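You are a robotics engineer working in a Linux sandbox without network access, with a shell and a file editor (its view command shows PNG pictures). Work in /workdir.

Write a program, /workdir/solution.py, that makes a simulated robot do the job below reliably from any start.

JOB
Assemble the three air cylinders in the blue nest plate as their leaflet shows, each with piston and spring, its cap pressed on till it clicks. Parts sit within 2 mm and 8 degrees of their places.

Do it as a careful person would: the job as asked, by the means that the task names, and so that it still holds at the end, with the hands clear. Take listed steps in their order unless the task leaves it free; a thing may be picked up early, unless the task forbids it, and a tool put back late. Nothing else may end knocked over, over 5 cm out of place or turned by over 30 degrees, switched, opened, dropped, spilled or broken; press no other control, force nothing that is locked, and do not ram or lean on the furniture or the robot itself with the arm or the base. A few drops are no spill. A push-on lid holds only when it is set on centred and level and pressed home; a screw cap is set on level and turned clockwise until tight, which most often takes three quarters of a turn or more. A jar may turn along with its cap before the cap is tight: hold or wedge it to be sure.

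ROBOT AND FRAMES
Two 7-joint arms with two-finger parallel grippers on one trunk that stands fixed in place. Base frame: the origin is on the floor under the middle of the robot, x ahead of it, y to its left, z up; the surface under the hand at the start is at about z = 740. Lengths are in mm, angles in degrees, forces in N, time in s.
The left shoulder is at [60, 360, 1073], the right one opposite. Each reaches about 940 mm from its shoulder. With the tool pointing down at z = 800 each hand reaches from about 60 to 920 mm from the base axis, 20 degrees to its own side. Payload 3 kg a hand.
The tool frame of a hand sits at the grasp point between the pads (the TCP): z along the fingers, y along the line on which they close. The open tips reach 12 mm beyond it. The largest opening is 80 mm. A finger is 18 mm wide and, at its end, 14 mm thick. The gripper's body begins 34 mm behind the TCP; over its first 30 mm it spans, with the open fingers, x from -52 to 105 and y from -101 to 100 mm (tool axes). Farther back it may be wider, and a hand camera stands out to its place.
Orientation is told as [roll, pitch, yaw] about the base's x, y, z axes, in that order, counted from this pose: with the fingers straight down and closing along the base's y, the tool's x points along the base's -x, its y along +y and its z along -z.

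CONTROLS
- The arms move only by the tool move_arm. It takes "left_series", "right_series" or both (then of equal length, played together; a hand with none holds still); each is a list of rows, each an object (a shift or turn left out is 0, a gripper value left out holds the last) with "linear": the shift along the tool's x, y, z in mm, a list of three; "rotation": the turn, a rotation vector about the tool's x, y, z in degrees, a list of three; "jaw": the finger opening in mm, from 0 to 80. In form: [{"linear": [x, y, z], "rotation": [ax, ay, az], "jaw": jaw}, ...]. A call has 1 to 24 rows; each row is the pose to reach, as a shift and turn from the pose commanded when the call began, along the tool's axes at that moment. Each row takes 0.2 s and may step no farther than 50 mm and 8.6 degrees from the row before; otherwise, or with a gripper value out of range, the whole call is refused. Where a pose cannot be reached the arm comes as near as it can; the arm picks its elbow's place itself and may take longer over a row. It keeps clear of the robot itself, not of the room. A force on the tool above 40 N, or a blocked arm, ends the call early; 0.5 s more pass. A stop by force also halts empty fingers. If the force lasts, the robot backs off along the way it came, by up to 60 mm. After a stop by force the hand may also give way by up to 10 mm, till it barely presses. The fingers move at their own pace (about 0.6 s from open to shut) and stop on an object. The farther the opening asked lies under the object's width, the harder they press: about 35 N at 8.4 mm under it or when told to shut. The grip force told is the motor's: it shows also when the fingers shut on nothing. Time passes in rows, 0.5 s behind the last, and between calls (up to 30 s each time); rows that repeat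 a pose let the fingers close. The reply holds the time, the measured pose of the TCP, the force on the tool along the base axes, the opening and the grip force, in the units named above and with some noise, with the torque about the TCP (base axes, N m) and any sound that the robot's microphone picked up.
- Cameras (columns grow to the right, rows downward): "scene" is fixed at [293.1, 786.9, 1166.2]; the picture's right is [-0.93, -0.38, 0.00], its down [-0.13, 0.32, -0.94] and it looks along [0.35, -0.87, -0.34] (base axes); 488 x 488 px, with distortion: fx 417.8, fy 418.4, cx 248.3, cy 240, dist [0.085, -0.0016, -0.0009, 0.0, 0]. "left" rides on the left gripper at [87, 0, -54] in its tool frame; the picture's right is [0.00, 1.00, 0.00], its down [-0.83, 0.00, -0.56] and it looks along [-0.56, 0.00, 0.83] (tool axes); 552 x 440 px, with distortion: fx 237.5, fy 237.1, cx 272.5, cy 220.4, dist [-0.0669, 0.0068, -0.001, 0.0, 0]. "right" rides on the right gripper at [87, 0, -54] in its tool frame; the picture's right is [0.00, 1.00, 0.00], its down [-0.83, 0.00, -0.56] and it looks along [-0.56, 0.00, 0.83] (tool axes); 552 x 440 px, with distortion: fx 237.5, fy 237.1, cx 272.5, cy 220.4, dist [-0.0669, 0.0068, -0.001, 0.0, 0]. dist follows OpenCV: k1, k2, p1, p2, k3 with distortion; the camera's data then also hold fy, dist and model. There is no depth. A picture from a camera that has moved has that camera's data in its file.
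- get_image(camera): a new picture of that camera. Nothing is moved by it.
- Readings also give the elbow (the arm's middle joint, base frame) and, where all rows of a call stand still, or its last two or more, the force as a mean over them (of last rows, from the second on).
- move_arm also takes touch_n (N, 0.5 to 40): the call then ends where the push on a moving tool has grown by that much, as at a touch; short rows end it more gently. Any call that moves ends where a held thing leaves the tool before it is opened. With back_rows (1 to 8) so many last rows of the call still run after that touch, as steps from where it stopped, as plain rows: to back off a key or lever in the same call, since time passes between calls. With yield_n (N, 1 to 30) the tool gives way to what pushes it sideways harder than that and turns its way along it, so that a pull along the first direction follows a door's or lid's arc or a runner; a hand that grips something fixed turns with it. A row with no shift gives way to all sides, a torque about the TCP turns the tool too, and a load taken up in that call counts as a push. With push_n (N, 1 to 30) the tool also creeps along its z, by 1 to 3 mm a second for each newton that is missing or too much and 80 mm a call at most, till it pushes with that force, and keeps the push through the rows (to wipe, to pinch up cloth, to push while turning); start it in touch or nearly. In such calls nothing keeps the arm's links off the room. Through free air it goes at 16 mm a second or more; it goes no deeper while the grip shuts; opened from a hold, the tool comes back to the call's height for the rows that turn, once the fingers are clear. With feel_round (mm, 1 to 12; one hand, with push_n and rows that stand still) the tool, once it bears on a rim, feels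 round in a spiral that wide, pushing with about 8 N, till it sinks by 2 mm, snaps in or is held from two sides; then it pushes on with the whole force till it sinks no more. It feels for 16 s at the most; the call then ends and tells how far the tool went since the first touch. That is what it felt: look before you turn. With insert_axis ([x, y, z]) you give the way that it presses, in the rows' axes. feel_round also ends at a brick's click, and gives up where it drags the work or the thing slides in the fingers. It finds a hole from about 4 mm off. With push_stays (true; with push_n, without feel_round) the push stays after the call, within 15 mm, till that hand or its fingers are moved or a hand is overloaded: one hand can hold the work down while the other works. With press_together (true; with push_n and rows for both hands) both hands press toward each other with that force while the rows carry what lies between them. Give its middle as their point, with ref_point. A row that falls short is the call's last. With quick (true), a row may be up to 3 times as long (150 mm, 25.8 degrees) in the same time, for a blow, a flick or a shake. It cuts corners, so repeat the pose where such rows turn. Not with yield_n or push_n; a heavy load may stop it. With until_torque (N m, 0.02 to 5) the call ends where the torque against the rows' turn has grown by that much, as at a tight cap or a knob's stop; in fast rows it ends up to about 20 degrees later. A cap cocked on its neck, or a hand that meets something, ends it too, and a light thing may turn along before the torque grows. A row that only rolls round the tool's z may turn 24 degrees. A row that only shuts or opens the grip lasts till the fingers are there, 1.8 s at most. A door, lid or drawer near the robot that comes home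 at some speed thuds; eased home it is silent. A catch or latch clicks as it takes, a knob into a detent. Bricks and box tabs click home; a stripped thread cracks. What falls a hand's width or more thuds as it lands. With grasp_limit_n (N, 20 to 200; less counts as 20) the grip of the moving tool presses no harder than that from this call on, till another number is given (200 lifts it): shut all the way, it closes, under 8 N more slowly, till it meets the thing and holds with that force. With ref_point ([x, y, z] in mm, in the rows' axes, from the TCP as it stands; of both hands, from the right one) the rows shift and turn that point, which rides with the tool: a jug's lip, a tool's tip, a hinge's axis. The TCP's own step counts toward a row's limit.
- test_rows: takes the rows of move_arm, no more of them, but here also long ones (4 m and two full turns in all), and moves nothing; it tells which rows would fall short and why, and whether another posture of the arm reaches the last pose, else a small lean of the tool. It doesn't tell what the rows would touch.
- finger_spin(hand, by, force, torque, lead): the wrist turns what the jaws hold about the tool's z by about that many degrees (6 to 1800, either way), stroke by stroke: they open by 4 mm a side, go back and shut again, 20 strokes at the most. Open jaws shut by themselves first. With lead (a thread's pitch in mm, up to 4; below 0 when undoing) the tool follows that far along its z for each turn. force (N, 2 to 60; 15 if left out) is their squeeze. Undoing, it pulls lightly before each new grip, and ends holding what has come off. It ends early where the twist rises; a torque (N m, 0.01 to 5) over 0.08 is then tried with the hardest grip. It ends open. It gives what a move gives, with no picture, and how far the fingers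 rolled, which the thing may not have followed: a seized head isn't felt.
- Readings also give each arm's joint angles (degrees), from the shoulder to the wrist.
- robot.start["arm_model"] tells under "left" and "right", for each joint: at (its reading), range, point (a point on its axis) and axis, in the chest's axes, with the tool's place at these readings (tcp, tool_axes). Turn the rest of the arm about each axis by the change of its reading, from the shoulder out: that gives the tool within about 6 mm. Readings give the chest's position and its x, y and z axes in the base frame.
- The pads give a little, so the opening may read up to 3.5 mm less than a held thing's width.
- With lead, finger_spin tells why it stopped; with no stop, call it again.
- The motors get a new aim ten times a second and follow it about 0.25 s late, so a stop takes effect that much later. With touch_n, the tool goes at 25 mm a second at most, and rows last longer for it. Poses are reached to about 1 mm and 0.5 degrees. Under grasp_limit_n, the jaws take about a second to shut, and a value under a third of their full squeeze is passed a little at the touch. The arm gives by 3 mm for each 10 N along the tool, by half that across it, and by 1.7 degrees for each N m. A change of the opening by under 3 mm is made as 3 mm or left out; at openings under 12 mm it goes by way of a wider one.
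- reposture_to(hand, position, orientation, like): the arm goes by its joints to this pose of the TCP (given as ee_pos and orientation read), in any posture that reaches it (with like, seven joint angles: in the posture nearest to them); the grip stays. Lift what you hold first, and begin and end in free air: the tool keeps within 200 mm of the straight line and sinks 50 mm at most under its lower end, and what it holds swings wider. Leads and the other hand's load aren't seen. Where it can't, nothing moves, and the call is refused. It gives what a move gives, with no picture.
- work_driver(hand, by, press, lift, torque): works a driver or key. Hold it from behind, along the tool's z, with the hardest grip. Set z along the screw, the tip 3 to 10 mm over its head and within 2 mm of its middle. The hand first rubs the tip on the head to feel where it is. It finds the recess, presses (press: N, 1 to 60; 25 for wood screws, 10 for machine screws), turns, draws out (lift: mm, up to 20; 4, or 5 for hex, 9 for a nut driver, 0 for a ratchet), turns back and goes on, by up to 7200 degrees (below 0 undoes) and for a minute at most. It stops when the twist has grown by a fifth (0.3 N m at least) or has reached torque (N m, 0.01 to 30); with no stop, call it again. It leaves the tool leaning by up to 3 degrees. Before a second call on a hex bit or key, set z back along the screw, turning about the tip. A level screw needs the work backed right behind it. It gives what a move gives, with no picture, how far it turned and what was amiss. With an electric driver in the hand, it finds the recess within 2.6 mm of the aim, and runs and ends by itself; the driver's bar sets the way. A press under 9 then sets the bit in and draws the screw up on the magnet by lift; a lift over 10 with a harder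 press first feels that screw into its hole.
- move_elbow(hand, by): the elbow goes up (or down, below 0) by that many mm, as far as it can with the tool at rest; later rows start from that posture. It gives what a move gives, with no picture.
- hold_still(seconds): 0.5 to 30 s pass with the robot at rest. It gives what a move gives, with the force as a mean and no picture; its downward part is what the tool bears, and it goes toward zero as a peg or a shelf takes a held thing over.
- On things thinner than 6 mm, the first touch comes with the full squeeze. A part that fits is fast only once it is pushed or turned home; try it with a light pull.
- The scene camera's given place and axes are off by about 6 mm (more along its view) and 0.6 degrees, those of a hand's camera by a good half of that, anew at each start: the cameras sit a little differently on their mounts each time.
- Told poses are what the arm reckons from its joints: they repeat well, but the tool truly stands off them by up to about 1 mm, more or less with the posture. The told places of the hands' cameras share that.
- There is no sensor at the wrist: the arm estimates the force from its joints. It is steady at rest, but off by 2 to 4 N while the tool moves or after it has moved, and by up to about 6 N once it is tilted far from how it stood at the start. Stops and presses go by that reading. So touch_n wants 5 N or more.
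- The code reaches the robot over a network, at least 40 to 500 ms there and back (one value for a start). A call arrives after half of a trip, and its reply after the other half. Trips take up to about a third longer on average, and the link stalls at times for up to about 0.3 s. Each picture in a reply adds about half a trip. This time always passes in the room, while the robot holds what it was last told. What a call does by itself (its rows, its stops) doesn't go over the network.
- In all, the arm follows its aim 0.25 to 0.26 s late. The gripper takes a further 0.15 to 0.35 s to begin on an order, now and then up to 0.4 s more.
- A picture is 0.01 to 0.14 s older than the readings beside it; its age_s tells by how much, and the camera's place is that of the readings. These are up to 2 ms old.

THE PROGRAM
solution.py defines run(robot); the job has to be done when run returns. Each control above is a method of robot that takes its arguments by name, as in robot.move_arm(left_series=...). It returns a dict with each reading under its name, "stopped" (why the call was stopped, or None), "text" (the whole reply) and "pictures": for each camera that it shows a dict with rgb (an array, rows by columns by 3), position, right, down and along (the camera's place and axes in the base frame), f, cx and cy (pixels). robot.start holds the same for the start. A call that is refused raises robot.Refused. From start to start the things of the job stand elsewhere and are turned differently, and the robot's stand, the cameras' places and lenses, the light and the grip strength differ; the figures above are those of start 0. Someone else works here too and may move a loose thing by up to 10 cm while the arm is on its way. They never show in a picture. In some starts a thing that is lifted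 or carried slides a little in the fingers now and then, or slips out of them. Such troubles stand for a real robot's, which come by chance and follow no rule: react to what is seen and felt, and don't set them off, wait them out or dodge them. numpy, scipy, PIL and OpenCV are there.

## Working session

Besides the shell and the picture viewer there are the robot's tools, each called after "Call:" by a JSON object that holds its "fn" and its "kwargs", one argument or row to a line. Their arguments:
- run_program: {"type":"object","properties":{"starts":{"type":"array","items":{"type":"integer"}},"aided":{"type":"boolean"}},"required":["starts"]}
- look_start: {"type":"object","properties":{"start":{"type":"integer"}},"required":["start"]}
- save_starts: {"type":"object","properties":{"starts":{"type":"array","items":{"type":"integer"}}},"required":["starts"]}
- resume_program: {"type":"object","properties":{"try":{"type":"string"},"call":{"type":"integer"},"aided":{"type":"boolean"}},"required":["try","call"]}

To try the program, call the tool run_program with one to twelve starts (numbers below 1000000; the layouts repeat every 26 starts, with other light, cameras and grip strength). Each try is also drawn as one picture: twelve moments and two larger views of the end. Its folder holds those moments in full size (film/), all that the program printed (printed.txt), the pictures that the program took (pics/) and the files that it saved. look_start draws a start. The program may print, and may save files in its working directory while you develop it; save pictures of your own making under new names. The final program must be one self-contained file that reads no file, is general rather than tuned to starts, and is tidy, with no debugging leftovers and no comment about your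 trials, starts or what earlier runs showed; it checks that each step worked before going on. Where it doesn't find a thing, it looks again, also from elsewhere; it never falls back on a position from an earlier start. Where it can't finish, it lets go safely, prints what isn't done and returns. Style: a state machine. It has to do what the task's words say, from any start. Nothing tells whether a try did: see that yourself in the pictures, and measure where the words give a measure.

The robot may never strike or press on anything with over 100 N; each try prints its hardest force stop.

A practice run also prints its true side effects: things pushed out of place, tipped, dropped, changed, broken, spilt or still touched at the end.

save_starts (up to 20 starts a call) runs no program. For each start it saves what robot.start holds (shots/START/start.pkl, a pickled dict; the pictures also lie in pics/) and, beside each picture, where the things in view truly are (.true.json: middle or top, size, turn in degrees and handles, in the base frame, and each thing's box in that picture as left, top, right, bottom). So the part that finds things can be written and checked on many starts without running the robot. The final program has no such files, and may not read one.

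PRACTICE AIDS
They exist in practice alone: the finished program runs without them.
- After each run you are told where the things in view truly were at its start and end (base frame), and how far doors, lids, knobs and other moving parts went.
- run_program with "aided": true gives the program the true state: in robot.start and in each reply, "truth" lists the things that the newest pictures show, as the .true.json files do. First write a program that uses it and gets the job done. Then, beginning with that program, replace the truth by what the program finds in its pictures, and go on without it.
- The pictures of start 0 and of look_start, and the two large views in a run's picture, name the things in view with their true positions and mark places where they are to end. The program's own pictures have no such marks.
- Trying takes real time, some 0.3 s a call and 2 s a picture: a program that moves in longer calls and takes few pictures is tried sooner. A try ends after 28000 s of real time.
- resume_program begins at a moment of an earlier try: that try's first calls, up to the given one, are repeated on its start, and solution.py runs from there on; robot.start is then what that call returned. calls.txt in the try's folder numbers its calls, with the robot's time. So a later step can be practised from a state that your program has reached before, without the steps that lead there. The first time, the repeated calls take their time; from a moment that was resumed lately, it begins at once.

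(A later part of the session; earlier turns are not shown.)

```bash
cd /workdir && cat src/e_hand.py src/f_bench.py
```

```text
# ---------------------------------------------------------------- the hands

SAFE_HEIGHT = TABLE + 60.0


class Slipped(Exception):
    """The part that a hand held has left it."""


class Blocked(Exception):
    """A hand did not get where it was sent."""


def hand_boxes(opening):
    """One half of the hand, as boxes in the tool frame."""
    pad = opening / 2
    return np.array([[(-10, pad, -8), (10, pad + 16, 12)],          # fingertip
                     [(-11, pad, -34), (11, pad + 27, -8)],         # finger root
                     [(-32, 0, -110), (32, 102, -34)],              # body
                     [(-52, 0, -110), (0, 50, -34)],                # its back
                     [(0, 0, -110), (108, 20, -45)],                # camera
                     [(-70, 0, -300), (70, 90, -110)]])             # wrist


HAND_CORNERS = np.array([corner for box in hand_boxes(0) for corner in product(*box.T)])


def sag(points, lean):
    """How far the lowest of some points of the tool frame lies below the TCP when the tool leans."""
    lean = np.radians(lean)
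    return np.max(points[:, [0, 2]] @ np.array([np.sin(lean), np.cos(lean)]), axis=0)


@dataclass(frozen=True, eq=False)
class Pose:
    """A tool pose. The camera trails behind the bearing `yaw`; the fingers lean ahead by `lean`."""
    position: np.ndarray
    yaw: float
    lean: float = 0.0

    @cached_property
    def axes(self):
        return tool_axes((0.0, -self.lean, self.yaw))

    def moved(self, shift):
        return Pose(self.position + shift, self.yaw, self.lean)

    def raised(self, z):
        return self.moved(max(z - self.position[2], 0.0) * UP)

    def toward(self, other, share):
        return Pose(self.position + share * (other.position - self.position),
                    self.yaw + share * (other.yaw - self.yaw), self.lean + share * (other.lean - self.lean))

    def clearance(self, opening, points):
        """The least distance between the hand and these points."""
        boxes = hand_boxes(opening)
        local = (points - self.position) @ self.axes
        local[:, 1] = np.abs(local[:, 1])
        local = local[np.all(np.abs(local[:, :2]) < 150, 1)]
        gaps = np.maximum(boxes[:, None, 0] - local, local - boxes[:, None, 1]).clip(0)
        return np.linalg.norm(gaps, axis=-1).min(initial=40.0)


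@dataclass
class Load:
    """A part in a hand."""
    shape: Shape
    grip: np.ndarray        # its foot in the tool frame
    axis: np.ndarray        # its axis in the tool frame
    lean: float             # the lean of the tool at the grasp
    width: float = 0.0      # the opening that it was gripped at
    view: View = None       # the hand camera's picture right after the grasp

    @cached_property
    def body(self):
        return self.grip + self.shape.body @ frames(self.axis)

    @property
    def bite(self):
        """The length of the part that lies between the pads."""
        _, low, high = self.shape.tiers[-1]
        x, _, z = (self.grip + np.arange(low + 0.25, high, 0.5)[:, None] * self.axis).T
        return 0.5 * np.sum(np.clip((11.8 - z) / 3, 0, 1) * np.clip((9 - np.abs(x)) / 2, 0, 1))

    def landing(self):
        """The lean at which to put the part down: as upright as the hand allows, else on its side; and its cost."""
        leans = self.lean + np.arange(-100.0, 101, 4)
        leans = leans[np.abs(leans + 6) < 55]
        tilts = np.degrees(np.arccos(np.clip(-sag(self.axis[None], leans), -1, 1)))
        costs = np.where(tilts < self.shape.steady, tilts, 100 + np.abs(tilts - self.shape.lying))
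        costs += 0.2 * np.abs(leans) + 500 * (sag(self.body, leans) < sag(HAND_CORNERS, leans) + 0.7)
        return leans[np.argmin(costs)], costs.min()

    def has_slid(self, later):
        """Whether a later picture shows the part elsewhere in the fingers."""
        first = self.view
        mask = np.zeros_like(first.clear)
        foot = first.tcp + first.axes @ self.grip
        for radius, *ends in self.shape.tiers:
            rims = np.vstack([ring_edges(foot + z * UP, radius + 0.5, np.arange(0.0, 360, 15))[:, :3] for z in ends])
            cv2.fillConvexPoly(mask, cv2.convexHull(np.round(first.project(rims)).astype(np.int32)), 1)
        shifts = np.arange(-14, 14.1, 0.5)
        before = first.grain[rows, columns]
        after = sample(later.grain, np.stack(np.broadcast_arrays(columns, rows + shifts[:, None]), -1))
        likeness = np.sum(before * after, (1, 2)) / np.sqrt(np.sum(before ** 2) * np.sum(after ** 2, (1, 2)))
        return abs(shifts[np.argmax(likeness)]) > 1 or likeness.max() < 0.35


class Hand:
    """One arm with its gripper and camera. Places are told as its camera reckons them."""

    def __init__(self, robot, side):
        self.robot, self.side = robot, side
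        self.shoulder = np.array([60.0, 360.0 if side == "left" else -360.0, 1073.0])
        self.park = Pose(np.array([330.0, self.shoulder[1] * 560 / 360, 960.0]), 0.0)
        self.handy = np.array([470.0, self.shoulder[1] / 2, TABLE])
        self.mount = Mount()
        self.reply = robot.start
        self.bias = np.zeros(3)
        self.middle = 0.0
        self.load = None
        self.clicked = False
        self.aim, self.aim_axes = self.position, self.axes
        self.pose = Pose(self.position, self.read("orientation")[2], -self.read("orientation")[1])

    def read(self, name):
        return np.array(self.reply[f"{self.side}_{name}"], float)

    @property
    def position(self):
        return self.read("ee_pos") + self.bias

    @property
    def axes(self):
        return tool_axes(self.read("orientation"))

    @property
    def opening(self):
        return float(self.read("grip_width"))

    @property
    def foot(self):
        """Where the foot of the held part is, at the height of its lowest point."""
        return at_height(self.position + self.axes @ self.load.grip,
                         self.position[2] + np.min(self.load.body @ self.axes[2]))

    def safe_height(self, lean):
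        """The height of the TCP at which the hand and its load pass over all that is on the table."""
        return SAFE_HEIGHT + max(sag(HAND_CORNERS, lean) + 3, sag(self.load.body, lean) if self.load else 0)

    def facing(self, point):
        return bearing(point - self.shoulder)

    def reaches(self, pose):
        """Whether the wrist stays within the arm's length and its last joint within range."""
        flange = self.shoulder - (pose.position - 210 * pose.axes[:, 2])
        along = flange @ pose.axes[:, 2]
        stretch = np.hypot(along, np.linalg.norm(flange - along * pose.axes[:, 2]) - 88)
        return stretch < 708 and abs(pose.yaw - self.facing(pose.position)) < 101 and abs(pose.yaw) < 130

    def rows(self, poses):
        return [{"linear": ((pose.position - self.aim) @ self.aim_axes).tolist(),
                 "rotation": Rotation.from_matrix(self.aim_axes.T @ pose.axes).as_rotvec(degrees=True).tolist()}
                for pose in poses]

    def gets_to(self, pose):
        """Asks the robot whether the arm can come down on a pose from above."""
        above = pose.raised(self.safe_height(pose.lean))
        start = self.pose.raised(above.position[2])
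        rows = self.rows([start.toward(above, share) for share in (0.0, 0.3, 0.6, 1.0)] + [pose])
        return "fall short" not in self.robot.test_rows(**{f"{self.side}_series": rows})["text"]

    def send(self, rows, **options):
        self.reply = self.robot.move_arm(**{f"{self.side}_series": rows}, **options)
        heard = [line for line in self.reply["text"].splitlines() if line.startswith("heard")]
        self.clicked |= any(word in line for line in heard for word in ("snap", "click"))
        if self.load and self.opening < self.load.width - 3.5:
            raise Slipped
        return not self.reply["stopped"]

    def move(self, goal, stride=35.0, rests=1, **options):
        """Goes straight to a pose; gives False if a touch ended the move early."""
        start = Pose(self.aim, self.pose.yaw, self.pose.lean)
        turning = np.hypot(goal.yaw - start.yaw, goal.lean - start.lean)
        count = int(max(np.linalg.norm(goal.position - start.position) / stride, turning / 7.0)) + 1
        way = [start.toward(goal, (k + 1) / count) for k in range(count)] + [goal] * rests
        for first in range(0, len(way), 24):
            poses = way[first:first + 24]
            through = False
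            try:
                through = self.send(self.rows(poses), **options)
            finally:
                if through:
                    self.pose, self.aim, self.aim_axes = poses[-1], poses[-1].position, poses[-1].axes
                else:
                    self.take_stock()
            if not through:
                return False
        return True

    def take_stock(self):
        """Takes the measured pose for the commanded one."""
        _, pitch, yaw = self.read("orientation")
        if np.degrees(Rotation.from_matrix(self.aim_axes.T @ self.axes).magnitude()) > 0.8:
            self.aim_axes = self.axes
            self.pose = Pose(self.position, yaw, -pitch)
        self.aim = self.position
        self.pose = Pose(self.aim, self.pose.yaw, self.pose.lean)

    def go(self, goal, **options):
        """Goes through free air to a pose and makes sure that it is there."""
        for _ in range(4):
            self.move(goal, **options)
            twist = np.degrees(Rotation.from_matrix(goal.axes.T @ self.axes).magnitude())
            if np.linalg.norm(self.position - goal.position) < 1.5 and twist < 0.8:
                return
            if np.linalg.norm(self.read("ft_force")) > 20 or "its limit" in (self.reply["stopped"] or ""):
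                break
            self.take_stock()
        raise Blocked

    def rise(self, lean=0.0):
        """Goes straight up till it is safe to move about, also at another lean."""
        z = max(self.safe_height(lean), self.safe_height(self.pose.lean))
        if self.position[2] < z - 2:
            self.go(self.pose.raised(z), stride=15.0)

    def easy_joints(self, pose):
        """Roughly the joint angles of the elbow-up posture for a pose."""
        way, facing = (-1 if self.side == "left" else 1), self.facing(pose.position)
        return np.array([way * facing, 0, 0, 130, 0, 50, way * (facing - pose.yaw)])

    @property
    def wound_up(self):
        """Whether the shoulder's joints have drifted against each other toward the ends of their ranges."""
        return np.abs(self.read("joint angles") - self.easy_joints(self.pose))[[0, 2]].max() > 95

    def unwind(self):
        """Brings the arm back to its elbow-up posture, high over the table and well away from the leaflet."""
        self.move(self.pose.moved(np.array([min(560 - self.position[0], 0), 0, max(930 - self.position[2], 0)])))
        goal = Pose(at_height(self.handy, 970.0), self.facing(self.handy))
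        self.reply = self.robot.reposture_to(hand=self.side, position=goal.position.tolist(),
                                             orientation=[0.0, 0.0, goal.yaw], like=self.easy_joints(goal).tolist())
        self.take_stock()

    def set_jaws(self, opening):
        self.send([{"jaw": float(opening)}])

    def look(self):
        picture = self.robot.get_image(camera=self.side)["pictures"][self.side]
        view = View(picture, self.axes, self.opening, self.mount)
        change = view.tcp - self.position
        self.bias, self.aim = self.bias + change, self.aim + change
        return view


# ---------------------------------------------------------------- what is on the table

AREA = np.array([290.0, -480.0]), np.array([910.0, 600.0])
SEARCH_REACH = 135.0
LEANS = (0.0, 8.0, 14.0, 20.0, 25.0)
SWINGS = np.arange(-100.0, 101, 10)


@dataclass(frozen=True)
class Step:
    """One part's way into one cylinder. Heights are those of the part's foot."""
    colour: str
    kind: str
    gates: tuple        # where it has to pass a rim or a rod's tip
    release: float      # where the fingers let it go
    seat: float         # where it ends up

    def __str__(self):
        return {"white": "piston", "brass": "piston", self.colour: "housing"}.get(self.kind, self.kind)

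    def shows_in(self, view, pocket):
        """Whether a picture shows the part in its place over this pocket."""
        outer, z = (CAP, self.seat) if self.kind == "cap" else (HOUSING, HOUSING_SEAT)
        foot, score = locate(view, outer, at_height(pocket, z), 3)
        if score < outer.likely - 0.08 or flat_distance(foot, pocket) > 2.2:
            return False
        if SHAPES[self.kind] is outer:
            return colour_fits(self.kind, face_colour(view, outer, foot))
        if self.kind == "spring":
            return coil_in_bore(view, at_height(foot, self.seat)) > COIL_IN_BORE.likely
        return best_place([view], ROD_IN_BORE, at_height(foot, self.seat), 1.5, 0.5)[1] > ROD_IN_BORE.likely


def leaflet_steps():
    top, floor = HOUSING_SEAT + HOUSING.height, HOUSING_SEAT + 3
    rod_tip = floor + SHAPES["white"].height
    return ([Step(c, c, (PLATE_TOP,), HOUSING_SEAT, HOUSING_SEAT) for c in POCKETS]
            + [Step(c, "brass" if c == "black" else "white", (top - 4,), floor, floor) for c in POCKETS]
            + [Step(c, "spring", (rod_tip,), top - 2, floor + 6) for c in POCKETS]
            + [Step(c, "cap", (rod_tip, top), top - 3.3, top - 3.5) for c in POCKETS])


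def grasp_pose(shape, foot, yaw, lean):
    """The pose in which the pads hold a part that stands at this foot point."""
    depth = shape.height - shape.tips
    pinch = foot + (shape.height - depth / 2 + 4.5 * np.sin(np.radians(abs(lean)))) * UP
    return Pose(pinch - (12 - depth / 2) * Pose(foot, yaw, lean).axes[:, 2], yaw, lean)


class Bench:
    """The plate, the leaflet and the parts, and the poses that keep a hand clear of them."""

    def __init__(self):
        self.plate = self.leaflet = None
        self.parts, self.done = [], []
        self.lost = Counter()       # the kinds of the parts that have gone missing
        self.dismissed = []         # the parts that a close look did not bear out
        self.grid = level_grid(*AREA, TABLE + 3, 1.5)
        self.clutter = np.ones(self.grid.shape[:2], np.float32)
        self.foreign = None         # the mask of the things that don't belong to the job

    @property
    def empty_pockets(self):
        return [colour for colour in POCKETS if all(step.colour != colour for step in self.done)]

    def fitted(self, but=None):
        return [Part(step.kind, at_height(self.plate.pocket(step.colour), step.seat))
                for step in self.done if step.colour != but]

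    def is_open(self, point):
        return self.plate.gap(point) > 4 and not self.leaflet.covers(point)

    def note(self, views, low, high):
        """Takes anew from these pictures what stands within a rectangle."""
        low, high = np.maximum(low, AREA[0]), np.minimum(high, AREA[1])
        before = Counter(part.kind for part in self.parts if part.sure)
        found = [part for part in find_parts(views, low - 10, high + 10, self.is_open)
                 if not any(part.kind == other.kind and flat_distance(part.foot, other.foot) < 4
                            for other in self.dismissed)]
        self.parts = found + [part for part in self.parts
                              if (np.any(part.foot[:2] < low) or np.any(part.foot[:2] > high))
                              and all(flat_distance(part.foot, other.foot) > 12 for other in found)]
        after = Counter(part.kind for part in self.parts if part.sure)
        needed = Counter(step.kind for step in leaflet_steps()[len(self.done):])
        self.lost = (self.lost + before - after) & (needed - after)
        (c0, r0), (c1, r1) = (np.round((corner - AREA[0]) / 1.5).astype(int) for corner in (low, high))
        self.clutter[r0:r1, c0:c1] = from_above(views, self.grid[r0:r1, c0:c1], stand_out)[..., 0]
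        if self.foreign is None:
            self.foreign = self.unexplained()

    def unexplained(self):
        """The mask of what stands out on the table and is neither a thin line nor a known thing."""
        mask = cv2.morphologyEx((cv2.blur(self.clutter, (5, 5)) > 0.3).astype(np.uint8), cv2.MORPH_OPEN,
                                cv2.getStructuringElement(cv2.MORPH_ELLIPSE, (7, 7))) > 0
        for part in self.parts:
            if part.sure:
                mask &= np.linalg.norm(self.grid - part.foot, axis=-1) > part.shape.radius + 14
        return mask & (self.plate.gap(self.grid) > 14) & (self.grid[..., 0] < self.leaflet.foot[0] + 20)

    def suspects(self, losses, reach):
        """Where a part may lie that was lost at one of some places: where something new shows, or right there."""
        fresh = self.unexplained() & (cv2.dilate(self.foreign.astype(np.uint8), np.ones((9, 9), np.uint8)) == 0)
        fresh &= np.abs(self.grid - losses[0]).max(-1) < reach
        _, _, sizes, centres = cv2.connectedComponentsWithStats(fresh.astype(np.uint8))
        blobs = [at_height(AREA[0] + 1.5 * centre, TABLE) for centre in centres[1:][sizes[1:, 4] > 25]]
        pockets = [self.plate.pocket(colour) for colour in POCKETS if self.plate.gap(np.array(losses)).min() < 80]
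        blobs, pockets = (sorted(places, key=lambda p: flat_distance(p, losses[0])) for places in (blobs, pockets))
        places = []
        for place in blobs[:1] + losses + blobs[1:4] + pockets:
            if all(flat_distance(place, other) > 40 for other in places):
                places.append(at_height(place, TABLE))
        return places

    def find_fallen(self, views, kinds, centre, reach):
        """The best guess at a part of one of these kinds that lies within `reach` of a place; None if there is none."""
        known = self.fitted() + [part for part in self.parts if part.sure]
        relief = Relief(centre, self.plate, known)
        grid = level_grid(centre[:2] - reach - 30, centre[:2] + reach + 30, TABLE + 6, 1.5)
        cues = cv2.dilate(cv2.blur(from_above(views, grid, stand_out), (5, 5)), np.ones((5, 5), np.uint8))
        grid[..., 2] = relief.under(grid)
        off = np.linalg.norm((grid - centre)[..., :2], axis=-1)
        likely = (off < 10) | (off < reach) & ((cues > 0.3) | (self.plate.gap(grid) < 12))
        fits = []
        for kind in kinds:
            possible = ~self.leaflet.covers(grid)
            if kind == "spring":
                possible &= ~lies_flat(views, grid)
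                for part in known:
                    possible &= np.linalg.norm((grid - part.foot)[..., :2], axis=-1) > 9
            if np.any(likely & possible):
                standing = kind == "spring" and fit_standing_spring(views, grid[likely & possible])
                fits.append(standing or fit_fallen(views, kind, relief, grid, likely, possible))
        fits = [part for part in fits
                if part.score > (0.36 if part.kind == "spring" and self.lies_apart(part.middle) else 0.48)]
        return max(fits, key=lambda part: part.score, default=None)

    def lies_apart(self, point):
        """Whether a place is well away from the plate and from the things that don't belong to the job."""
        gaps = np.linalg.norm((self.grid[self.foreign] - point)[:, :2], axis=1)
        return min(self.plate.gap(point), gaps.min(initial=np.inf)) > 15

    def obstacles(self, but=None, lean=0.0):
        """Points on everything that is known, but for one loose part or one cylinder with the plate under it.

        For a hand that leans so far that its body comes low, the things that don't belong to the job count too.
        """
        bodies = [self.leaflet.body] + [part.body for part in self.parts + self.fitted(but) if part is not but]
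        if not -12 < lean <= max(LEANS):
            bodies += [self.grid[::3, ::3][self.foreign[::3, ::3]] + z * UP for z in (10, 28, 46)]
        return np.vstack(bodies + ([] if but in POCKETS else [self.plate.body]))

    def roomiest(self, hand, poses, opening, obstacles, view=None):
        """Of these poses the one with most room for the open hand and the least strain; None if there is none."""
        choices = []
        for pose in filter(hand.reaches, poses):
            room = pose.clearance(opening, obstacles)
            if room > 2:
                cost = abs(pose.yaw - hand.facing(pose.position)) / 100 + pose.lean / 8 + 4 * max(1 - room / 10, 0)
                choices.append((cost + (3 * self.underfoot(view, pose, opening) if view else 0), pose))
        return min(choices, key=lambda choice: choice[0])[1] if choices else None

    def grasp(self, hand, shape, foot, leans, but=None, view=None):
        """The best pose for the open hand around an upright part."""
        poses = [grasp_pose(shape, foot, hand.facing(foot) + swing, lean) for lean in leans for swing in SWINGS]
        return self.roomiest(hand, poses, shape.width + 12, self.obstacles(but), view)

    def put_down(self, hand, spot, lean):
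        """The best pose for the hand with its load on this spot of the table.

        A part that can only be laid on its side is turned top first to the robot, as it is best stood up from there.
        """
        load, facing = hand.load, hand.facing(spot)
        poses = [Pose(spot, facing + swing, lean) for swing in SWINGS]
        if tilt_of(poses[0].axes @ load.axis) > load.shape.steady + 5:
            poses = [pose for pose in poses if pose.axes @ load.axis @ direction(facing) < 0.05]
        poses = [pose.moved(at_height(-pose.axes @ load.grip, sag(load.body, lean))) for pose in poses]
        return self.roomiest(hand, poses, load.shape.width + 12, self.obstacles(lean=lean))

    def recoveries(self, hand, fallen):
        """The ways in which a hand can take a fallen part: pose, opening and part; first those that stand it up best."""
        shape, facing = fallen.shape, hand.facing(fallen.foot)
        skews = (0, -20, 20) + (-45, 45, -70, 70, 90) * (shape is SPRING)
        turns = [(facing + wrap(bearing(fallen.axis) + skew + half - facing), skew) for skew in skews for half in (0, 180)]
        if abs(tilt_of(fallen.axis) - 90) > 68:
            turns = [(facing + swing, 0) for swing in SWINGS]
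        ways_up = [fallen]
        if shape is SPRING:
            ways_up.append(Part(fallen.kind, fallen.foot + shape.height * fallen.axis, fallen.score, -fallen.axis))
        choices = []
        for part, (yaw, skew), lean in product(ways_up, turns, np.arange(-45.0, 31, 5)):
            axes = Pose(part.foot, yaw, lean).axes
            opening = shape.width + 7 + min(abs(skew), 20) / (3 if shape is not SPRING else 10)
            axis = unit(part.axis @ axes * [1, 0, 1])
            if abs(yaw - facing) > 101 or skew and lean not in (-15, 0, 15):
                continue
            for hold, x, z in product(shape.height - np.array([4, 8, 12.5]), (-4, 0, 4), (4, 6.5, 8.5, 10, 11.5)):
                load = Load(shape, np.array([x, 0, z]) - hold * axis, axis, lean)
                pose = Pose(part.foot + hold * part.axis - axes @ [x, 0, z], yaw, lean)
                if pose.position[2] - sag(HAND_CORNERS, lean) > TABLE + 0.9 and load.bite > 3.5 and hold > 3:
                    cost = 200 + abs(skew) if skew else load.landing()[1]
                    cost += 0.2 * abs(lean) + 5 * max(9 - load.bite, 0) + abs(yaw - facing) / 20 + (abs(x) + z) / 4
                    choices.append((cost, pose, opening, part))
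        obstacles = {lean: self.obstacles(lean=lean) for lean in np.arange(-45.0, 31, 5)}
        for _, pose, opening, part in sorted(choices, key=lambda choice: choice[0]):
            if hand.reaches(pose) and pose.clearance(opening, obstacles[pose.lean]) > 0.8:
                yield pose, opening, part

    def way_round(self, hand, start, goal):
        """Poses that lead from one pose to another off the leaflet and, with a load, little over the plate."""
        def cost(way):
            legs = [(a, b, flat_distance(a.position, b.position)) for a, b in zip([start] + way, way + [goal])]
            passed = [(a.toward(b, share), length / 12) for a, b, length in legs for share in np.arange(0.04, 1, 1 / 12)]
            margin = hand.load.shape.radius + 5 if hand.load else 0
            return sum(length * (1 + 4 * (self.plate.gap(pose.position) < margin)
                                 + 100 * (pose.clearance(80, self.leaflet.body) < 5)) for pose, length in passed)

        half = start.toward(goal, 0.5)
        corners = [self.plate.centre + turn(self.plate.yaw * UP) @ np.r_[(PLATE_HALF + 30) * signs, 0]
                   for signs in product((-1, 1), repeat=2) if hand.load]
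        corners = [Pose(at_height(corner, half.position[2]), half.yaw, half.lean) for corner in corners]
        corners = [pose for pose in corners if hand.reaches(pose.moved(30 * UP)) and pose.position[0] > AREA[0][0]]
        drawn_back = [pose.moved(min(self.leaflet.foot[0] - 130 - pose.position[0], 0) * direction(0))
                      for pose in (start, goal)]
        return min([[], drawn_back] + [list(way) for count in (1, 2) for way in permutations(corners, count)], key=cost)

    @staticmethod
    def underfoot(view, pose, opening):
        """How much stands out in a picture where the open fingers would come down (0 to 1)."""
        grid = level_grid((-45, -75), (45, 75), 0.0, 1.5)
        clutter = stand_out(sample(view.smooth, view.project(
            at_height(pose.position, TABLE + 8) + grid @ turn(pose.yaw * UP).T)))[..., 0]
        beside = np.abs(grid[..., 1]) - opening / 2
        return clutter[(np.abs(grid[..., 0]) < 12) & (beside > 0) & (beside < 18)].mean()

    def viewpoint(self, hand, point, z, yaw, lean=0.0, slant=17.0, opening=80.0, swings=True):
        """The pose with the TCP at z or above from which the camera sees a point most nearly at this slant."""
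        choices = []
        for swing in SWINGS if swings else [0.0]:
            camera = Pose(point, yaw + swing, lean).axes @ CAMERA_PLACE
            for rise in (0.0, 20.0, 45.0):
                for more in np.arange(0.0, 46.0 - slant, 4.0):
                    back = (z + rise + camera[2] - point[2]) * np.tan(np.radians(slant + more))
                    position = at_height(point - back * direction(yaw + swing) - camera, z + rise)
                    choices.append((more + 0.12 * abs(swing) + 0.15 * rise, Pose(position, yaw + swing, lean)))
        obstacles = self.obstacles()
        obstacles = obstacles[obstacles[:, 2] > SAFE_HEIGHT - 5]
        return next((pose for _, pose in sorted(choices, key=lambda choice: choice[0])
                     if hand.reaches(pose) and pose.clearance(opening, obstacles) > 10), None)

    def bare_spots(self, near):
        """Places on the table with nothing around them, the roomy and the near ones first."""
        room = 1.5 * cv2.distanceTransform((cv2.blur(self.clutter, (5, 5)) < 0.3).astype(np.uint8), cv2.DIST_L2, 5)
        spots, room = self.grid[::10, ::10].reshape(-1, 3) - 3 * UP, room[::10, ::10].ravel()
        room = np.minimum(room + 25, self.plate.gap(spots))
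        for part in self.parts:
            room = np.minimum(room, np.linalg.norm(spots - part.foot, axis=1) - part.shape.radius)
        inside = (spots[:, 0] > 350) & (spots[:, 0] < self.leaflet.foot[0] - 110) & (np.abs(spots[:, 1]) < 380)
        cost = np.linalg.norm(spots[:, :2] - near[:2], axis=1) - 5 * np.minimum(room, 80)
        chosen = []
        for k in np.argsort(cost):
            if inside[k] and room[k] > 50 and all(flat_distance(spots[k], other) > 25 for other in chosen):
                chosen.append(spots[k])
        return chosen
```

```bash
cd /workdir && cat src/g_job.py; cat dev/inj4.py; cat dev/build.sh
```

```text
# ---------------------------------------------------------------- the job

NUDGES = [np.zeros(3)] + [radius * direction(angle) for radius, count in ((0.8, 6), (1.5, 8))
                          for angle in np.linspace(0, 360, count, endpoint=False)]


class Job:
    """The state machine. Each state is a method that gives the next state, or None at the end."""

    def __init__(self, robot):
        self.robot = robot
        self.hands = [Hand(robot, side) for side in ("left", "right")]
        self.hand = self.hands[0]
        self.bench = Bench()
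        self.steps = leaflet_steps()
        self.tries = Counter()
        self.views, self.suspects, self.missed = [], [], []
        self.part = self.leans = self.plan = self.opening = self.target = self.trouble = None
        self.recovering = False

    @property
    def step(self):
        return self.steps[len(self.bench.done)]

    def run(self):
        state = self.survey
        while state:
            try:
                state = state()
            except Slipped:
                state = self.let_go_of_nothing
            except (Blocked, self.robot.Refused):
                state = self.back_off

    def count(self, what):
        """Counts a try of some kind at the present step; gives its number."""
        self.tries[what, len(self.bench.done)] += 1
        return self.tries[what, len(self.bench.done)]

    def fail(self, trouble):
        self.trouble = trouble
        return self.finish

    # -- getting about

    def use(self, hand):
        """Makes this the working hand, with the other one out of its way."""
        for other in self.hands:
            if other is not hand and flat_distance(other.position, other.park.position) > 10:
                self.hand = other
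                self.travel(other.park)
        self.hand = hand

    def use_hand_near(self, place):
        self.use(min(self.hands, key=lambda hand: max(flat_distance(place, hand.shoulder), 650) - (hand is self.hand)))

    def travel(self, goal, rests=1):
        """Takes the hand, high above the parts, to a pose or over it."""
        hand, bench = self.hand, self.bench
        hand.rise(goal.lean)
        if hand.wound_up:
            hand.unwind()
        goal = goal.raised(hand.safe_height(goal.lean))
        for pose in (bench.way_round(hand, hand.pose, goal) if bench.plate else []) + [goal]:
            hand.go(pose, rests=rests if pose is goal else 1, stride=25.0 if hand.load else 40.0)

    def lower(self, place, heights, tip=lambda hand: hand.foot):
        """Brings the held part's foot down to each height in turn, steering it onto the plumb line through a place.

        Gives False if something was touched on the way.
        """
        hand = self.hand
        for z in heights:
            error = at_height(place, z) - tip(hand)
            aside = np.hypot(*error[:2])
            error[:2] *= np.clip(1 - 0.2 / max(aside, 0.1), 0, 0.6 if aside < 1.5 else 1)
            if not hand.move(hand.pose.moved(error), stride=1.5 if error[2] > -25 else 5.0, rests=2, touch_n=6):
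                return False
        return True

    def open_and_rise(self):
        hand = self.hand
        width, hand.load = hand.load.shape.width, None
        hand.set_jaws(width + 12)
        hand.rise()

    # -- looking

    def look_from(self, pose, rests=3):
        self.travel(pose, rests)
        return self.hand.look()

    def hide_load(self, view):
        if self.hand.load:
            view.hide(view.tcp + self.hand.load.body @ view.axes.T, 6)
        return view

    def look_over(self, points):
        """Pictures from high above each of these places that the working hand can get near."""
        hand = self.hand
        poses = [self.bench.viewpoint(hand, at_height(p, TABLE), 885.0, hand.facing(p), slant=6.0) for p in points]
        return [self.hide_load(self.look_from(pose)) for pose in poses if pose]

    def look_around(self, centre):
        return self.look_over([centre + shift for shift in [0 * UP] + [95 * direction(a) for a in (45, 135, 225, 315)]])

    def look_closely(self, place, z):
        """Pictures of a place from several sides."""
        hand = self.hand
        poses = [self.bench.viewpoint(hand, place, z, hand.facing(place) + swing, slant=slant)
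                 for swing, slant in ((-80, 24.0), (-20, 10.0), (20, 30.0), (80, 24.0))]
        return [self.look_from(pose) for pose in poses if pose]

    def find_plate_in(self, views, reach):
        bench = self.bench
        plate = seek_plate(views, bench.plate.centre[:2] - reach, bench.plate.centre[:2] + reach)
        if plate:
            fits = [fit_plate(view, plate, bench.empty_pockets) for view in views if view.sees_around(plate.centre, 40)]
            plate, support = max(fits, key=lambda fit: fit[1], default=(None, 0.0))
            if support > 0.65:
                bench.plate = plate

    # -- states that find things

    def survey(self):
        """Looks over the whole table and finds the leaflet and the plate."""
        shift = 30.0 * (self.count("survey") - 1)
        if shift > 60:
            return self.fail("the nest plate was not found")
        self.views = []
        for hand, lanes in zip(self.hands, ((470, 300, 130), (-380, -210, -40))):
            self.use(hand)
            hand.set_jaws(80)
            for k, y in enumerate(lanes):
                for x in (450, 600, 750)[::-1 if k % 2 else 1]:
                    self.views.append(self.look_from(Pose(np.array([x - shift, y, 890.0 + shift]), 0.0), rests=1))
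        self.bench.leaflet = find_leaflet(self.views)
        self.bench.plate = seek_plate(self.views, *AREA)
        return self.take_bearings if self.bench.plate else self.survey

    def take_bearings(self):
        """Looks at the far side of the table, calibrates both cameras on the plate, and finds the parts."""
        bench, first_seen = self.bench, self.bench.plate
        for hand, lanes in zip(self.hands[::-1], ((-60, -200, -340), (440, 320, 200, 80))):
            self.use(hand)
            self.views += self.look_over([np.array([bench.leaflet.foot[0] - 70, y, TABLE]) for y in lanes])
            if not any(self.calibrate_camera() for _ in range(4)):
                return self.survey
        bench.plate, plate = first_seen, bench.plate
        bench.note(self.views, *AREA)
        bench.plate = plate
        return self.choose

    def calibrate_camera(self):
        hand, bench = self.hand, self.bench
        centre = bench.plate.centre
        ahead = hand.facing(centre)
        stations = ((70, 0, 20, 0, 850), (0, 0, 20, 70, 850), (0, -22, 10, 0, 850), (0, 0, 30, 0, 820),
                    (0, 22, 60, 0, 860), (0, 0, 20, -70, 850), (-70, 0, 20, 0, 850), (0, 0, 40, 0, 890))
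        for back in np.arange(0.0, 400, 15):
            middle = at_height(centre, 0.25 * back) - back * direction(ahead)
            poses = [Pose(middle + turn((ahead + swing) * UP) @ place, np.clip(ahead + swing, -125, 125), lean)
                     for swing, lean, *place in stations]
            if all(hand.reaches(pose) and pose.clearance(80, bench.leaflet.body) > 15 for pose in poses):
                break
        views = [self.look_from(pose) for pose in poses]
        for guess in filter(None, (seek_plate(views, centre[:2] - 120, centre[:2] + 120), bench.plate)):
            plate, support = calibrate(views, guess, POCKETS)
            if np.median(support) > 0.7:
                bench.plate = plate
                return flat_distance(plate.centre, centre) < 30
        hand.mount.value = np.zeros(7)
        return False

    def miss(self, part):
        """Notes that a part is not where it should be, and goes to look for it."""
        if part in self.bench.parts:
            self.bench.parts.remove(part)
        if not part.sure:
            return self.choose
        self.bench.lost[part.kind] += 1
        self.missed.append(part)
        return self.search

    def search(self):
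        """Looks around the place where a part went missing."""
        if self.count("search") > 10:
            return self.fail("a part could not be found")
        bench, centre = self.bench, at_height(self.missed[-1].foot, TABLE)
        self.use_hand_near(centre)
        self.hand.set_jaws(80)
        views = self.look_around(centre)
        if views:
            self.find_plate_in(views, 120)
            bench.note(views, centre[:2] - SEARCH_REACH, centre[:2] + SEARCH_REACH)
        self.suspects = bench.suspects([centre], SEARCH_REACH)
        return self.seek_fallen

    def seek_fallen(self):
        """Looks closely at the next place where a lost part may lie, and plans how to take it."""
        bench = self.bench
        if not (self.suspects and bench.lost):
            return self.choose
        place, kinds = self.suspects.pop(0) + 10 * UP, list(bench.lost)
        self.use_hand_near(place)
        for z, reach in ((830.0, 65), (815.0, 14)):
            views = self.look_closely(place, z)
            part = bench.find_fallen(views, kinds, place, reach) if views else None
            if part is None:
                return self.seek_fallen
            place, kinds = part.middle, [part.kind]
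        bench.parts = [other for other in bench.parts if other.sure or flat_distance(other.foot, place) > 30]
        for hand in sorted(self.hands, key=lambda hand: hand is not self.hand):
            for self.plan, self.opening, self.part in islice(bench.recoveries(hand, part), 0, 120, 8):
                self.use(hand)
                if hand.gets_to(self.plan):
                    bench.lost -= Counter([part.kind])
                    self.recovering = True
                    return self.grasp
        return self.seek_fallen

    def search_everywhere(self):
        """Looks over the whole table again, from other places than before."""
        bench, shift = self.bench, 40.0 * (self.count("everywhere") - 1)
        if shift > 40:
            return self.fail("a part could not be found")
        views = []
        for hand, lanes in zip(self.hands, ((510, 370, 230, 90), (-430, -300, -170, -40))):
            self.use(hand)
            hand.set_jaws(80)
            views += self.look_over([np.array([x - shift, y - shift, TABLE]) for k, y in enumerate(lanes)
                                     for x in (340, 460, 580, 700, 810)[::-1 if k % 2 else 1]])
        self.find_plate_in(views, 300)
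        bench.dismissed = []
        bench.note(views, *AREA)
        if not any(part.kind == self.step.kind and part.sure for part in bench.parts):
            bench.lost |= Counter([self.step.kind])
        places = [part.foot for part in self.missed[::-1] if part.kind in bench.lost]
        self.suspects = bench.suspects(places[:3] + [bench.plate.centre], np.inf)
        return self.seek_fallen

    # -- states that fetch a part

    def seat(self):
        return at_height(self.bench.plate.pocket(self.step.colour), self.step.release)

    def fitting_pose(self, hand, leans):
        return self.bench.grasp(hand, SHAPES[self.step.kind], self.seat(), leans, but=self.step.colour)

    def choose(self):
        """Picks the part and the hand for the next step."""
        bench = self.bench
        if len(bench.done) == len(self.steps):
            return self.finish
        if self.count("step") > 20:
            return self.fail("it failed too often")
        choices = []
        for hand in self.hands:
            fitting = self.fitting_pose(hand, LEANS[:2])
            for part in (part for part in bench.parts if part.kind == self.step.kind):
                direct = fitting and bench.grasp(hand, part.shape, part.foot, [fitting.lean], but=part)
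                grasp = direct or bench.grasp(hand, part.shape, part.foot, LEANS, but=part)
                if grasp:
                    cost = (300 * (not direct) + 40 * grasp.lean + 60 * (hand is not self.hand)
                            + 0.5 * flat_distance(part.foot, hand.shoulder) + 20000 * max(0.6 - part.score, 0))
                    choices.append((cost, hand, part, [grasp.lean] if direct else LEANS, grasp))
        if not choices:
            hemmed_in = [part for part in bench.parts if part.kind == self.step.kind and part.sure]
            if not hemmed_in:
                return self.search_everywhere
            bench.parts.remove(hemmed_in[0])
            bench.lost[self.step.kind] += 1
            self.suspects = [hemmed_in[0].foot]
            return self.seek_fallen
        _, hand, self.part, self.leans, self.plan = min(choices, key=lambda choice: choice[0])
        self.use(hand)
        return self.inspect_part

    def inspect_part(self):
        """Looks at the chosen part from close by, for its exact place and the best way to take it."""
        hand, bench, part = self.hand, self.bench, self.part
        for _ in range(2):
            pose = bench.viewpoint(hand, part.foot + part.shape.rings[0][1] * UP, SAFE_HEIGHT + 15, self.plan.yaw)
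            if pose is None:
                break
            view = self.look_from(pose)
            foot, score = locate(view, part.shape, part.foot, 7)
            least = part.shape.likely + (0.25 - 0.01 * max(view.slant(foot) - 22, 0)) * (part.kind == "spring")
            if score < least or not colour_fits(part.kind, face_colour(view, part.shape, foot)):
                bench.dismissed.append(part)
                return self.miss(part)
            part.foot, part.score = foot, max(score, 0.7)
            plan, self.plan = self.plan, bench.grasp(hand, part.shape, foot, self.leans, but=part, view=view)
            if self.plan is None:
                return self.choose
            if abs(self.plan.yaw - plan.yaw) < 35:
                break
        self.opening, self.recovering = part.shape.width + 12, False
        return self.grasp

    def grasp(self):
        """Takes the part, and notes how it sits in the fingers."""
        hand, part, plan, opening = self.hand, self.part, self.plan, self.opening
        z = plan.position[2]
        self.travel(plan)
        hand.set_jaws(opening)
        if not self.lower(plan.position, (z + 12, z + 5, z + 2, z), lambda hand: hand.position):
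            if hand.position[2] > z + 1.5:
                return self.miss(part)
            hand.move(hand.pose.moved(0.7 * UP))
        hand.set_jaws(0)
        if not -3.5 < hand.opening - part.shape.width < (5 if part.fallen else 1.5):
            hand.set_jaws(opening)
            return self.miss(part)
        view = hand.look()
        if not part.fallen:
            seen, score = locate(view, part.shape, part.foot, 3)
            if score > 0.6:
                hand.middle = np.clip((seen - view.tcp) @ view.axes[:, 1], -0.7, 0.7)
        grip = (part.foot - view.tcp) @ view.axes
        grip[1] = hand.middle
        hand.load = Load(part.shape, grip, unit(part.axis @ view.axes * [1, 0, 1]), plan.lean, hand.opening, view)
        hand.clicked = False
        self.bench.parts = [other for other in self.bench.parts if other is not part]
        hand.rise()
        return self.set_down if self.recovering else self.carry

    def carry(self):
        """Takes the part to the plate, and finds the exact place that it goes to."""
        hand, bench, step, lean = self.hand, self.bench, self.step, self.hand.load.lean
        self.plan = self.fitting_pose(hand, [lean]) if lean < LEANS[2] else None
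        seat = at_height(self.seat(), HOUSING_SEAT)
        shape = POCKET if step.kind in POCKETS else HOUSING
        pose = self.plan and bench.viewpoint(hand, seat + shape.height * UP, hand.safe_height(lean),
                                             self.plan.yaw, lean, 17.0 + lean, hand.opening, swings=False)
        if pose is None:
            return self.set_down
        view = self.look_from(pose)
        if hand.load.has_slid(view):
            return self.set_down
        plate, support = fit_plate(self.hide_load(view), bench.plate, bench.empty_pockets)
        if support < 0.5 or flat_distance(plate.pocket(step.colour), seat) > 5:
            return self.follow_plate
        bench.plate = plate
        self.target, score = locate(view, shape, at_height(self.seat(), HOUSING_SEAT), 2.5)
        return self.insert if score > shape.likely - 0.08 else self.follow_plate

    def follow_plate(self):
        """Looks for the plate, which is not where it was."""
        if self.count("plate") > 4:
            return self.fail("the plate or a housing in it was not found again")
        views = self.look_around(self.bench.plate.centre)
        if views:
            self.find_plate_in(views, 150)
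        return self.carry if self.hand.load else self.check

    def set_down(self):
        """Stands the held part on a bare spot, from which it can be taken afresh and brought to the plate."""
        hand, bench = self.hand, self.bench
        takers = [other for other in self.hands if self.fitting_pose(other, LEANS[:2])] or [hand]
        spots = [spot for spot in bench.bare_spots(hand.handy if self.part.fallen else hand.position)
                 if flat_distance(spot, hand.shoulder) < 720
                 and any(flat_distance(spot, other.shoulder) < 720 for other in takers)]
        for lean, spot in product((hand.load.landing()[0], hand.load.lean), spots[:80]):
            plan = bench.put_down(hand, spot, lean)
            if plan and hand.gets_to(plan):
                break
        else:
            return self.fail("there is no free place to set a part down")
        self.travel(plan)
        self.lower(spot, (TABLE + 12, TABLE - 6))
        part = Part(self.part.kind, at_height(hand.foot, TABLE))
        bench.parts.append(part)
        bench.dismissed = [other for other in bench.dismissed if flat_distance(other.foot, spot) > 20]
        self.open_and_rise()
        return self.finish if self.trouble else self.choose

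    # -- states that fit a part

    def insert(self):
        """Lowers the part into its place, and tries a little to each side where it meets a rim."""
        hand, step = self.hand, self.step
        for nudge in NUDGES:
            place = self.target + nudge
            hand.go(hand.pose.moved(at_height(place - hand.foot, 0.0)), stride=15.0, rests=2)
            heights = [gate + above for gate in step.gates for above in (7.5, 5.5, 3.5, 1.8)
                       if gate + above < hand.foot[2] - 0.5]
            if self.lower(place, heights):
                self.lower(place, [step.release - 1.0 * (step.kind != "spring")])
            if hand.foot[2] < step.release + 1.8:
                if step.kind == "cap":
                    return self.press
                self.open_and_rise()
                return self.check
            hand.move(hand.pose.moved(7.5 * UP), rests=2)
            if hand.load.has_slid(hand.look()):
                break
        return self.set_down

    def push_till_click(self):
        hand = self.hand
        for force in (18, 24, 30):
            if not hand.clicked:
                hand.move(hand.pose.moved(-16 * UP), stride=1.0, touch_n=force)
                hand.move(hand.pose.moved(1.5 * UP))

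    def press(self):
        """Presses the cap home until it clicks: in the grip, else with the fingertips on both sides of the rod."""
        hand = self.hand
        if self.count("press") > 3:
            return self.fail("the cap does not click")
        if hand.load:
            self.push_till_click()
            self.open_and_rise()
        else:
            above = at_height(self.target, self.step.seat + CAP.height + 15)
            self.travel(Pose(above, hand.pose.yaw))
            hand.set_jaws(15)
            self.lower(above, (above[2] + 8, above[2]), lambda hand: hand.position)
            self.push_till_click()
        return self.check

    def check(self):
        """Looks whether the part is in its place; from other sides too, if it doesn't seem so."""
        hand, bench, step = self.hand, self.bench, self.step
        yaw = hand.pose.yaw
        for swing in (0, 50, -50):
            pose = bench.viewpoint(hand, at_height(self.seat(), step.seat + 10), SAFE_HEIGHT + 20, yaw + swing)
            view = self.look_from(pose or hand.pose)
            plate, support = fit_plate(view, bench.plate, bench.empty_pockets)
            if support < 0.4 or flat_distance(plate.pocket(step.colour), self.seat()) > 5:
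                return self.follow_plate
            self.target = plate.pocket(step.colour)
            if step.shows_in(view, self.target):
                if step.kind == "cap" and not hand.clicked:
                    return self.press
                bench.done.append(step)
                return self.choose
        return self.miss(Part(step.kind, self.target))

    # -- states that deal with trouble

    def let_go_of_nothing(self):
        """The part has slipped out; over its place it may have fallen into it."""
        hand = self.hand
        part, hand.load = Part(self.part.kind, hand.foot), None
        hand.take_stock()
        hand.rise()
        hand.set_jaws(80)
        if part.kind == self.step.kind and flat_distance(part.foot, self.seat()) < 30:
            return self.check
        return self.miss(part)

    def back_off(self):
        """The hand has met something, or fell short."""
        hand, times = self.hand, self.count("blocked")
        if times > 4:
            return self.report if times > 6 else self.fail("the arm is blocked")
        hand.take_stock()
        hand.move(hand.pose.moved(40 * UP + 40 * unit(at_height(hand.shoulder - hand.position, 0.0))))
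        hand.unwind()
        if self.bench.foreign is None:
            return self.survey
        return self.set_down if hand.load else self.choose

    def finish(self):
        """Ends with the hand empty and high above the table."""
        hand, plate = self.hand, self.bench.plate
        if hand.load and self.count("last set-down") == 1:
            return self.set_down
        pose = plate and self.bench.viewpoint(hand, plate.centre, 940.0, hand.facing(plate.centre), slant=30.0)
        self.travel(pose or hand.park)
        return self.report

    def report(self):
        left = self.steps[len(self.bench.done):]
        if left:
            print(f"Stopped: {self.trouble}. Not fitted: "
                  + ", ".join(f"{step} of the {step.colour} cylinder" for step in left))
        else:
            print("All three cylinders are assembled.")


def run(robot):
    Job(robot).run()


# ======== development: let go of parts while they are lowered
RNG=np.random.default_rng(); INJ={k:n for k,n in zip((0,1,3,4,5,6,7,9,11),(0,2,0,2,0,0,2,5,0))}
_send1=Hand.send
def _send2(self,rows,**o):
    j=JOB[0]; k=len(j.bench.done)
    if self.load and STATE[0]=='insert' and k in INJ and o:
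        if INJ[k]==0:
            del INJ[k]
            rows=[dict(r) for r in rows[:2]]; rows[0]['jaw']=self.opening+7
            _send1(self,rows)
            B('   dropped at',j.bench.plate.local(self.foot)-np.r_[POCKETS[j.step.colour],0])
            raise Slipped
        INJ[k]-=1
    return _send1(self,rows,**o)
Hand.send=_send2
_ptc=Job.push_till_click
def _ptc2(self):
    if self.hand.load and len(self.bench.done)==10: return B('   press skipped')
    _ptc(self); B('   pressed',bool(self.hand.load),self.hand.clicked)
Job.push_till_click=_ptc2
#!/bin/bash
cd /workdir
if [ "$1" = final ]; then cat src/[a-z]_*.py > solution.py; else
{ cat src/[a-z]_*.py; echo; echo "STATES='survey take_bearings search seek_fallen search_everywhere choose inspect_part grasp carry follow_plate set_down insert press check let_go_of_nothing back_off finish report'.split()"; cat dev/trace.py; [ -n "$1" ] && cat "$1"; } > solution.py; fi
python3 -c "import ast;ast.parse(open('solution.py').read())" && wc -l solution.py
```

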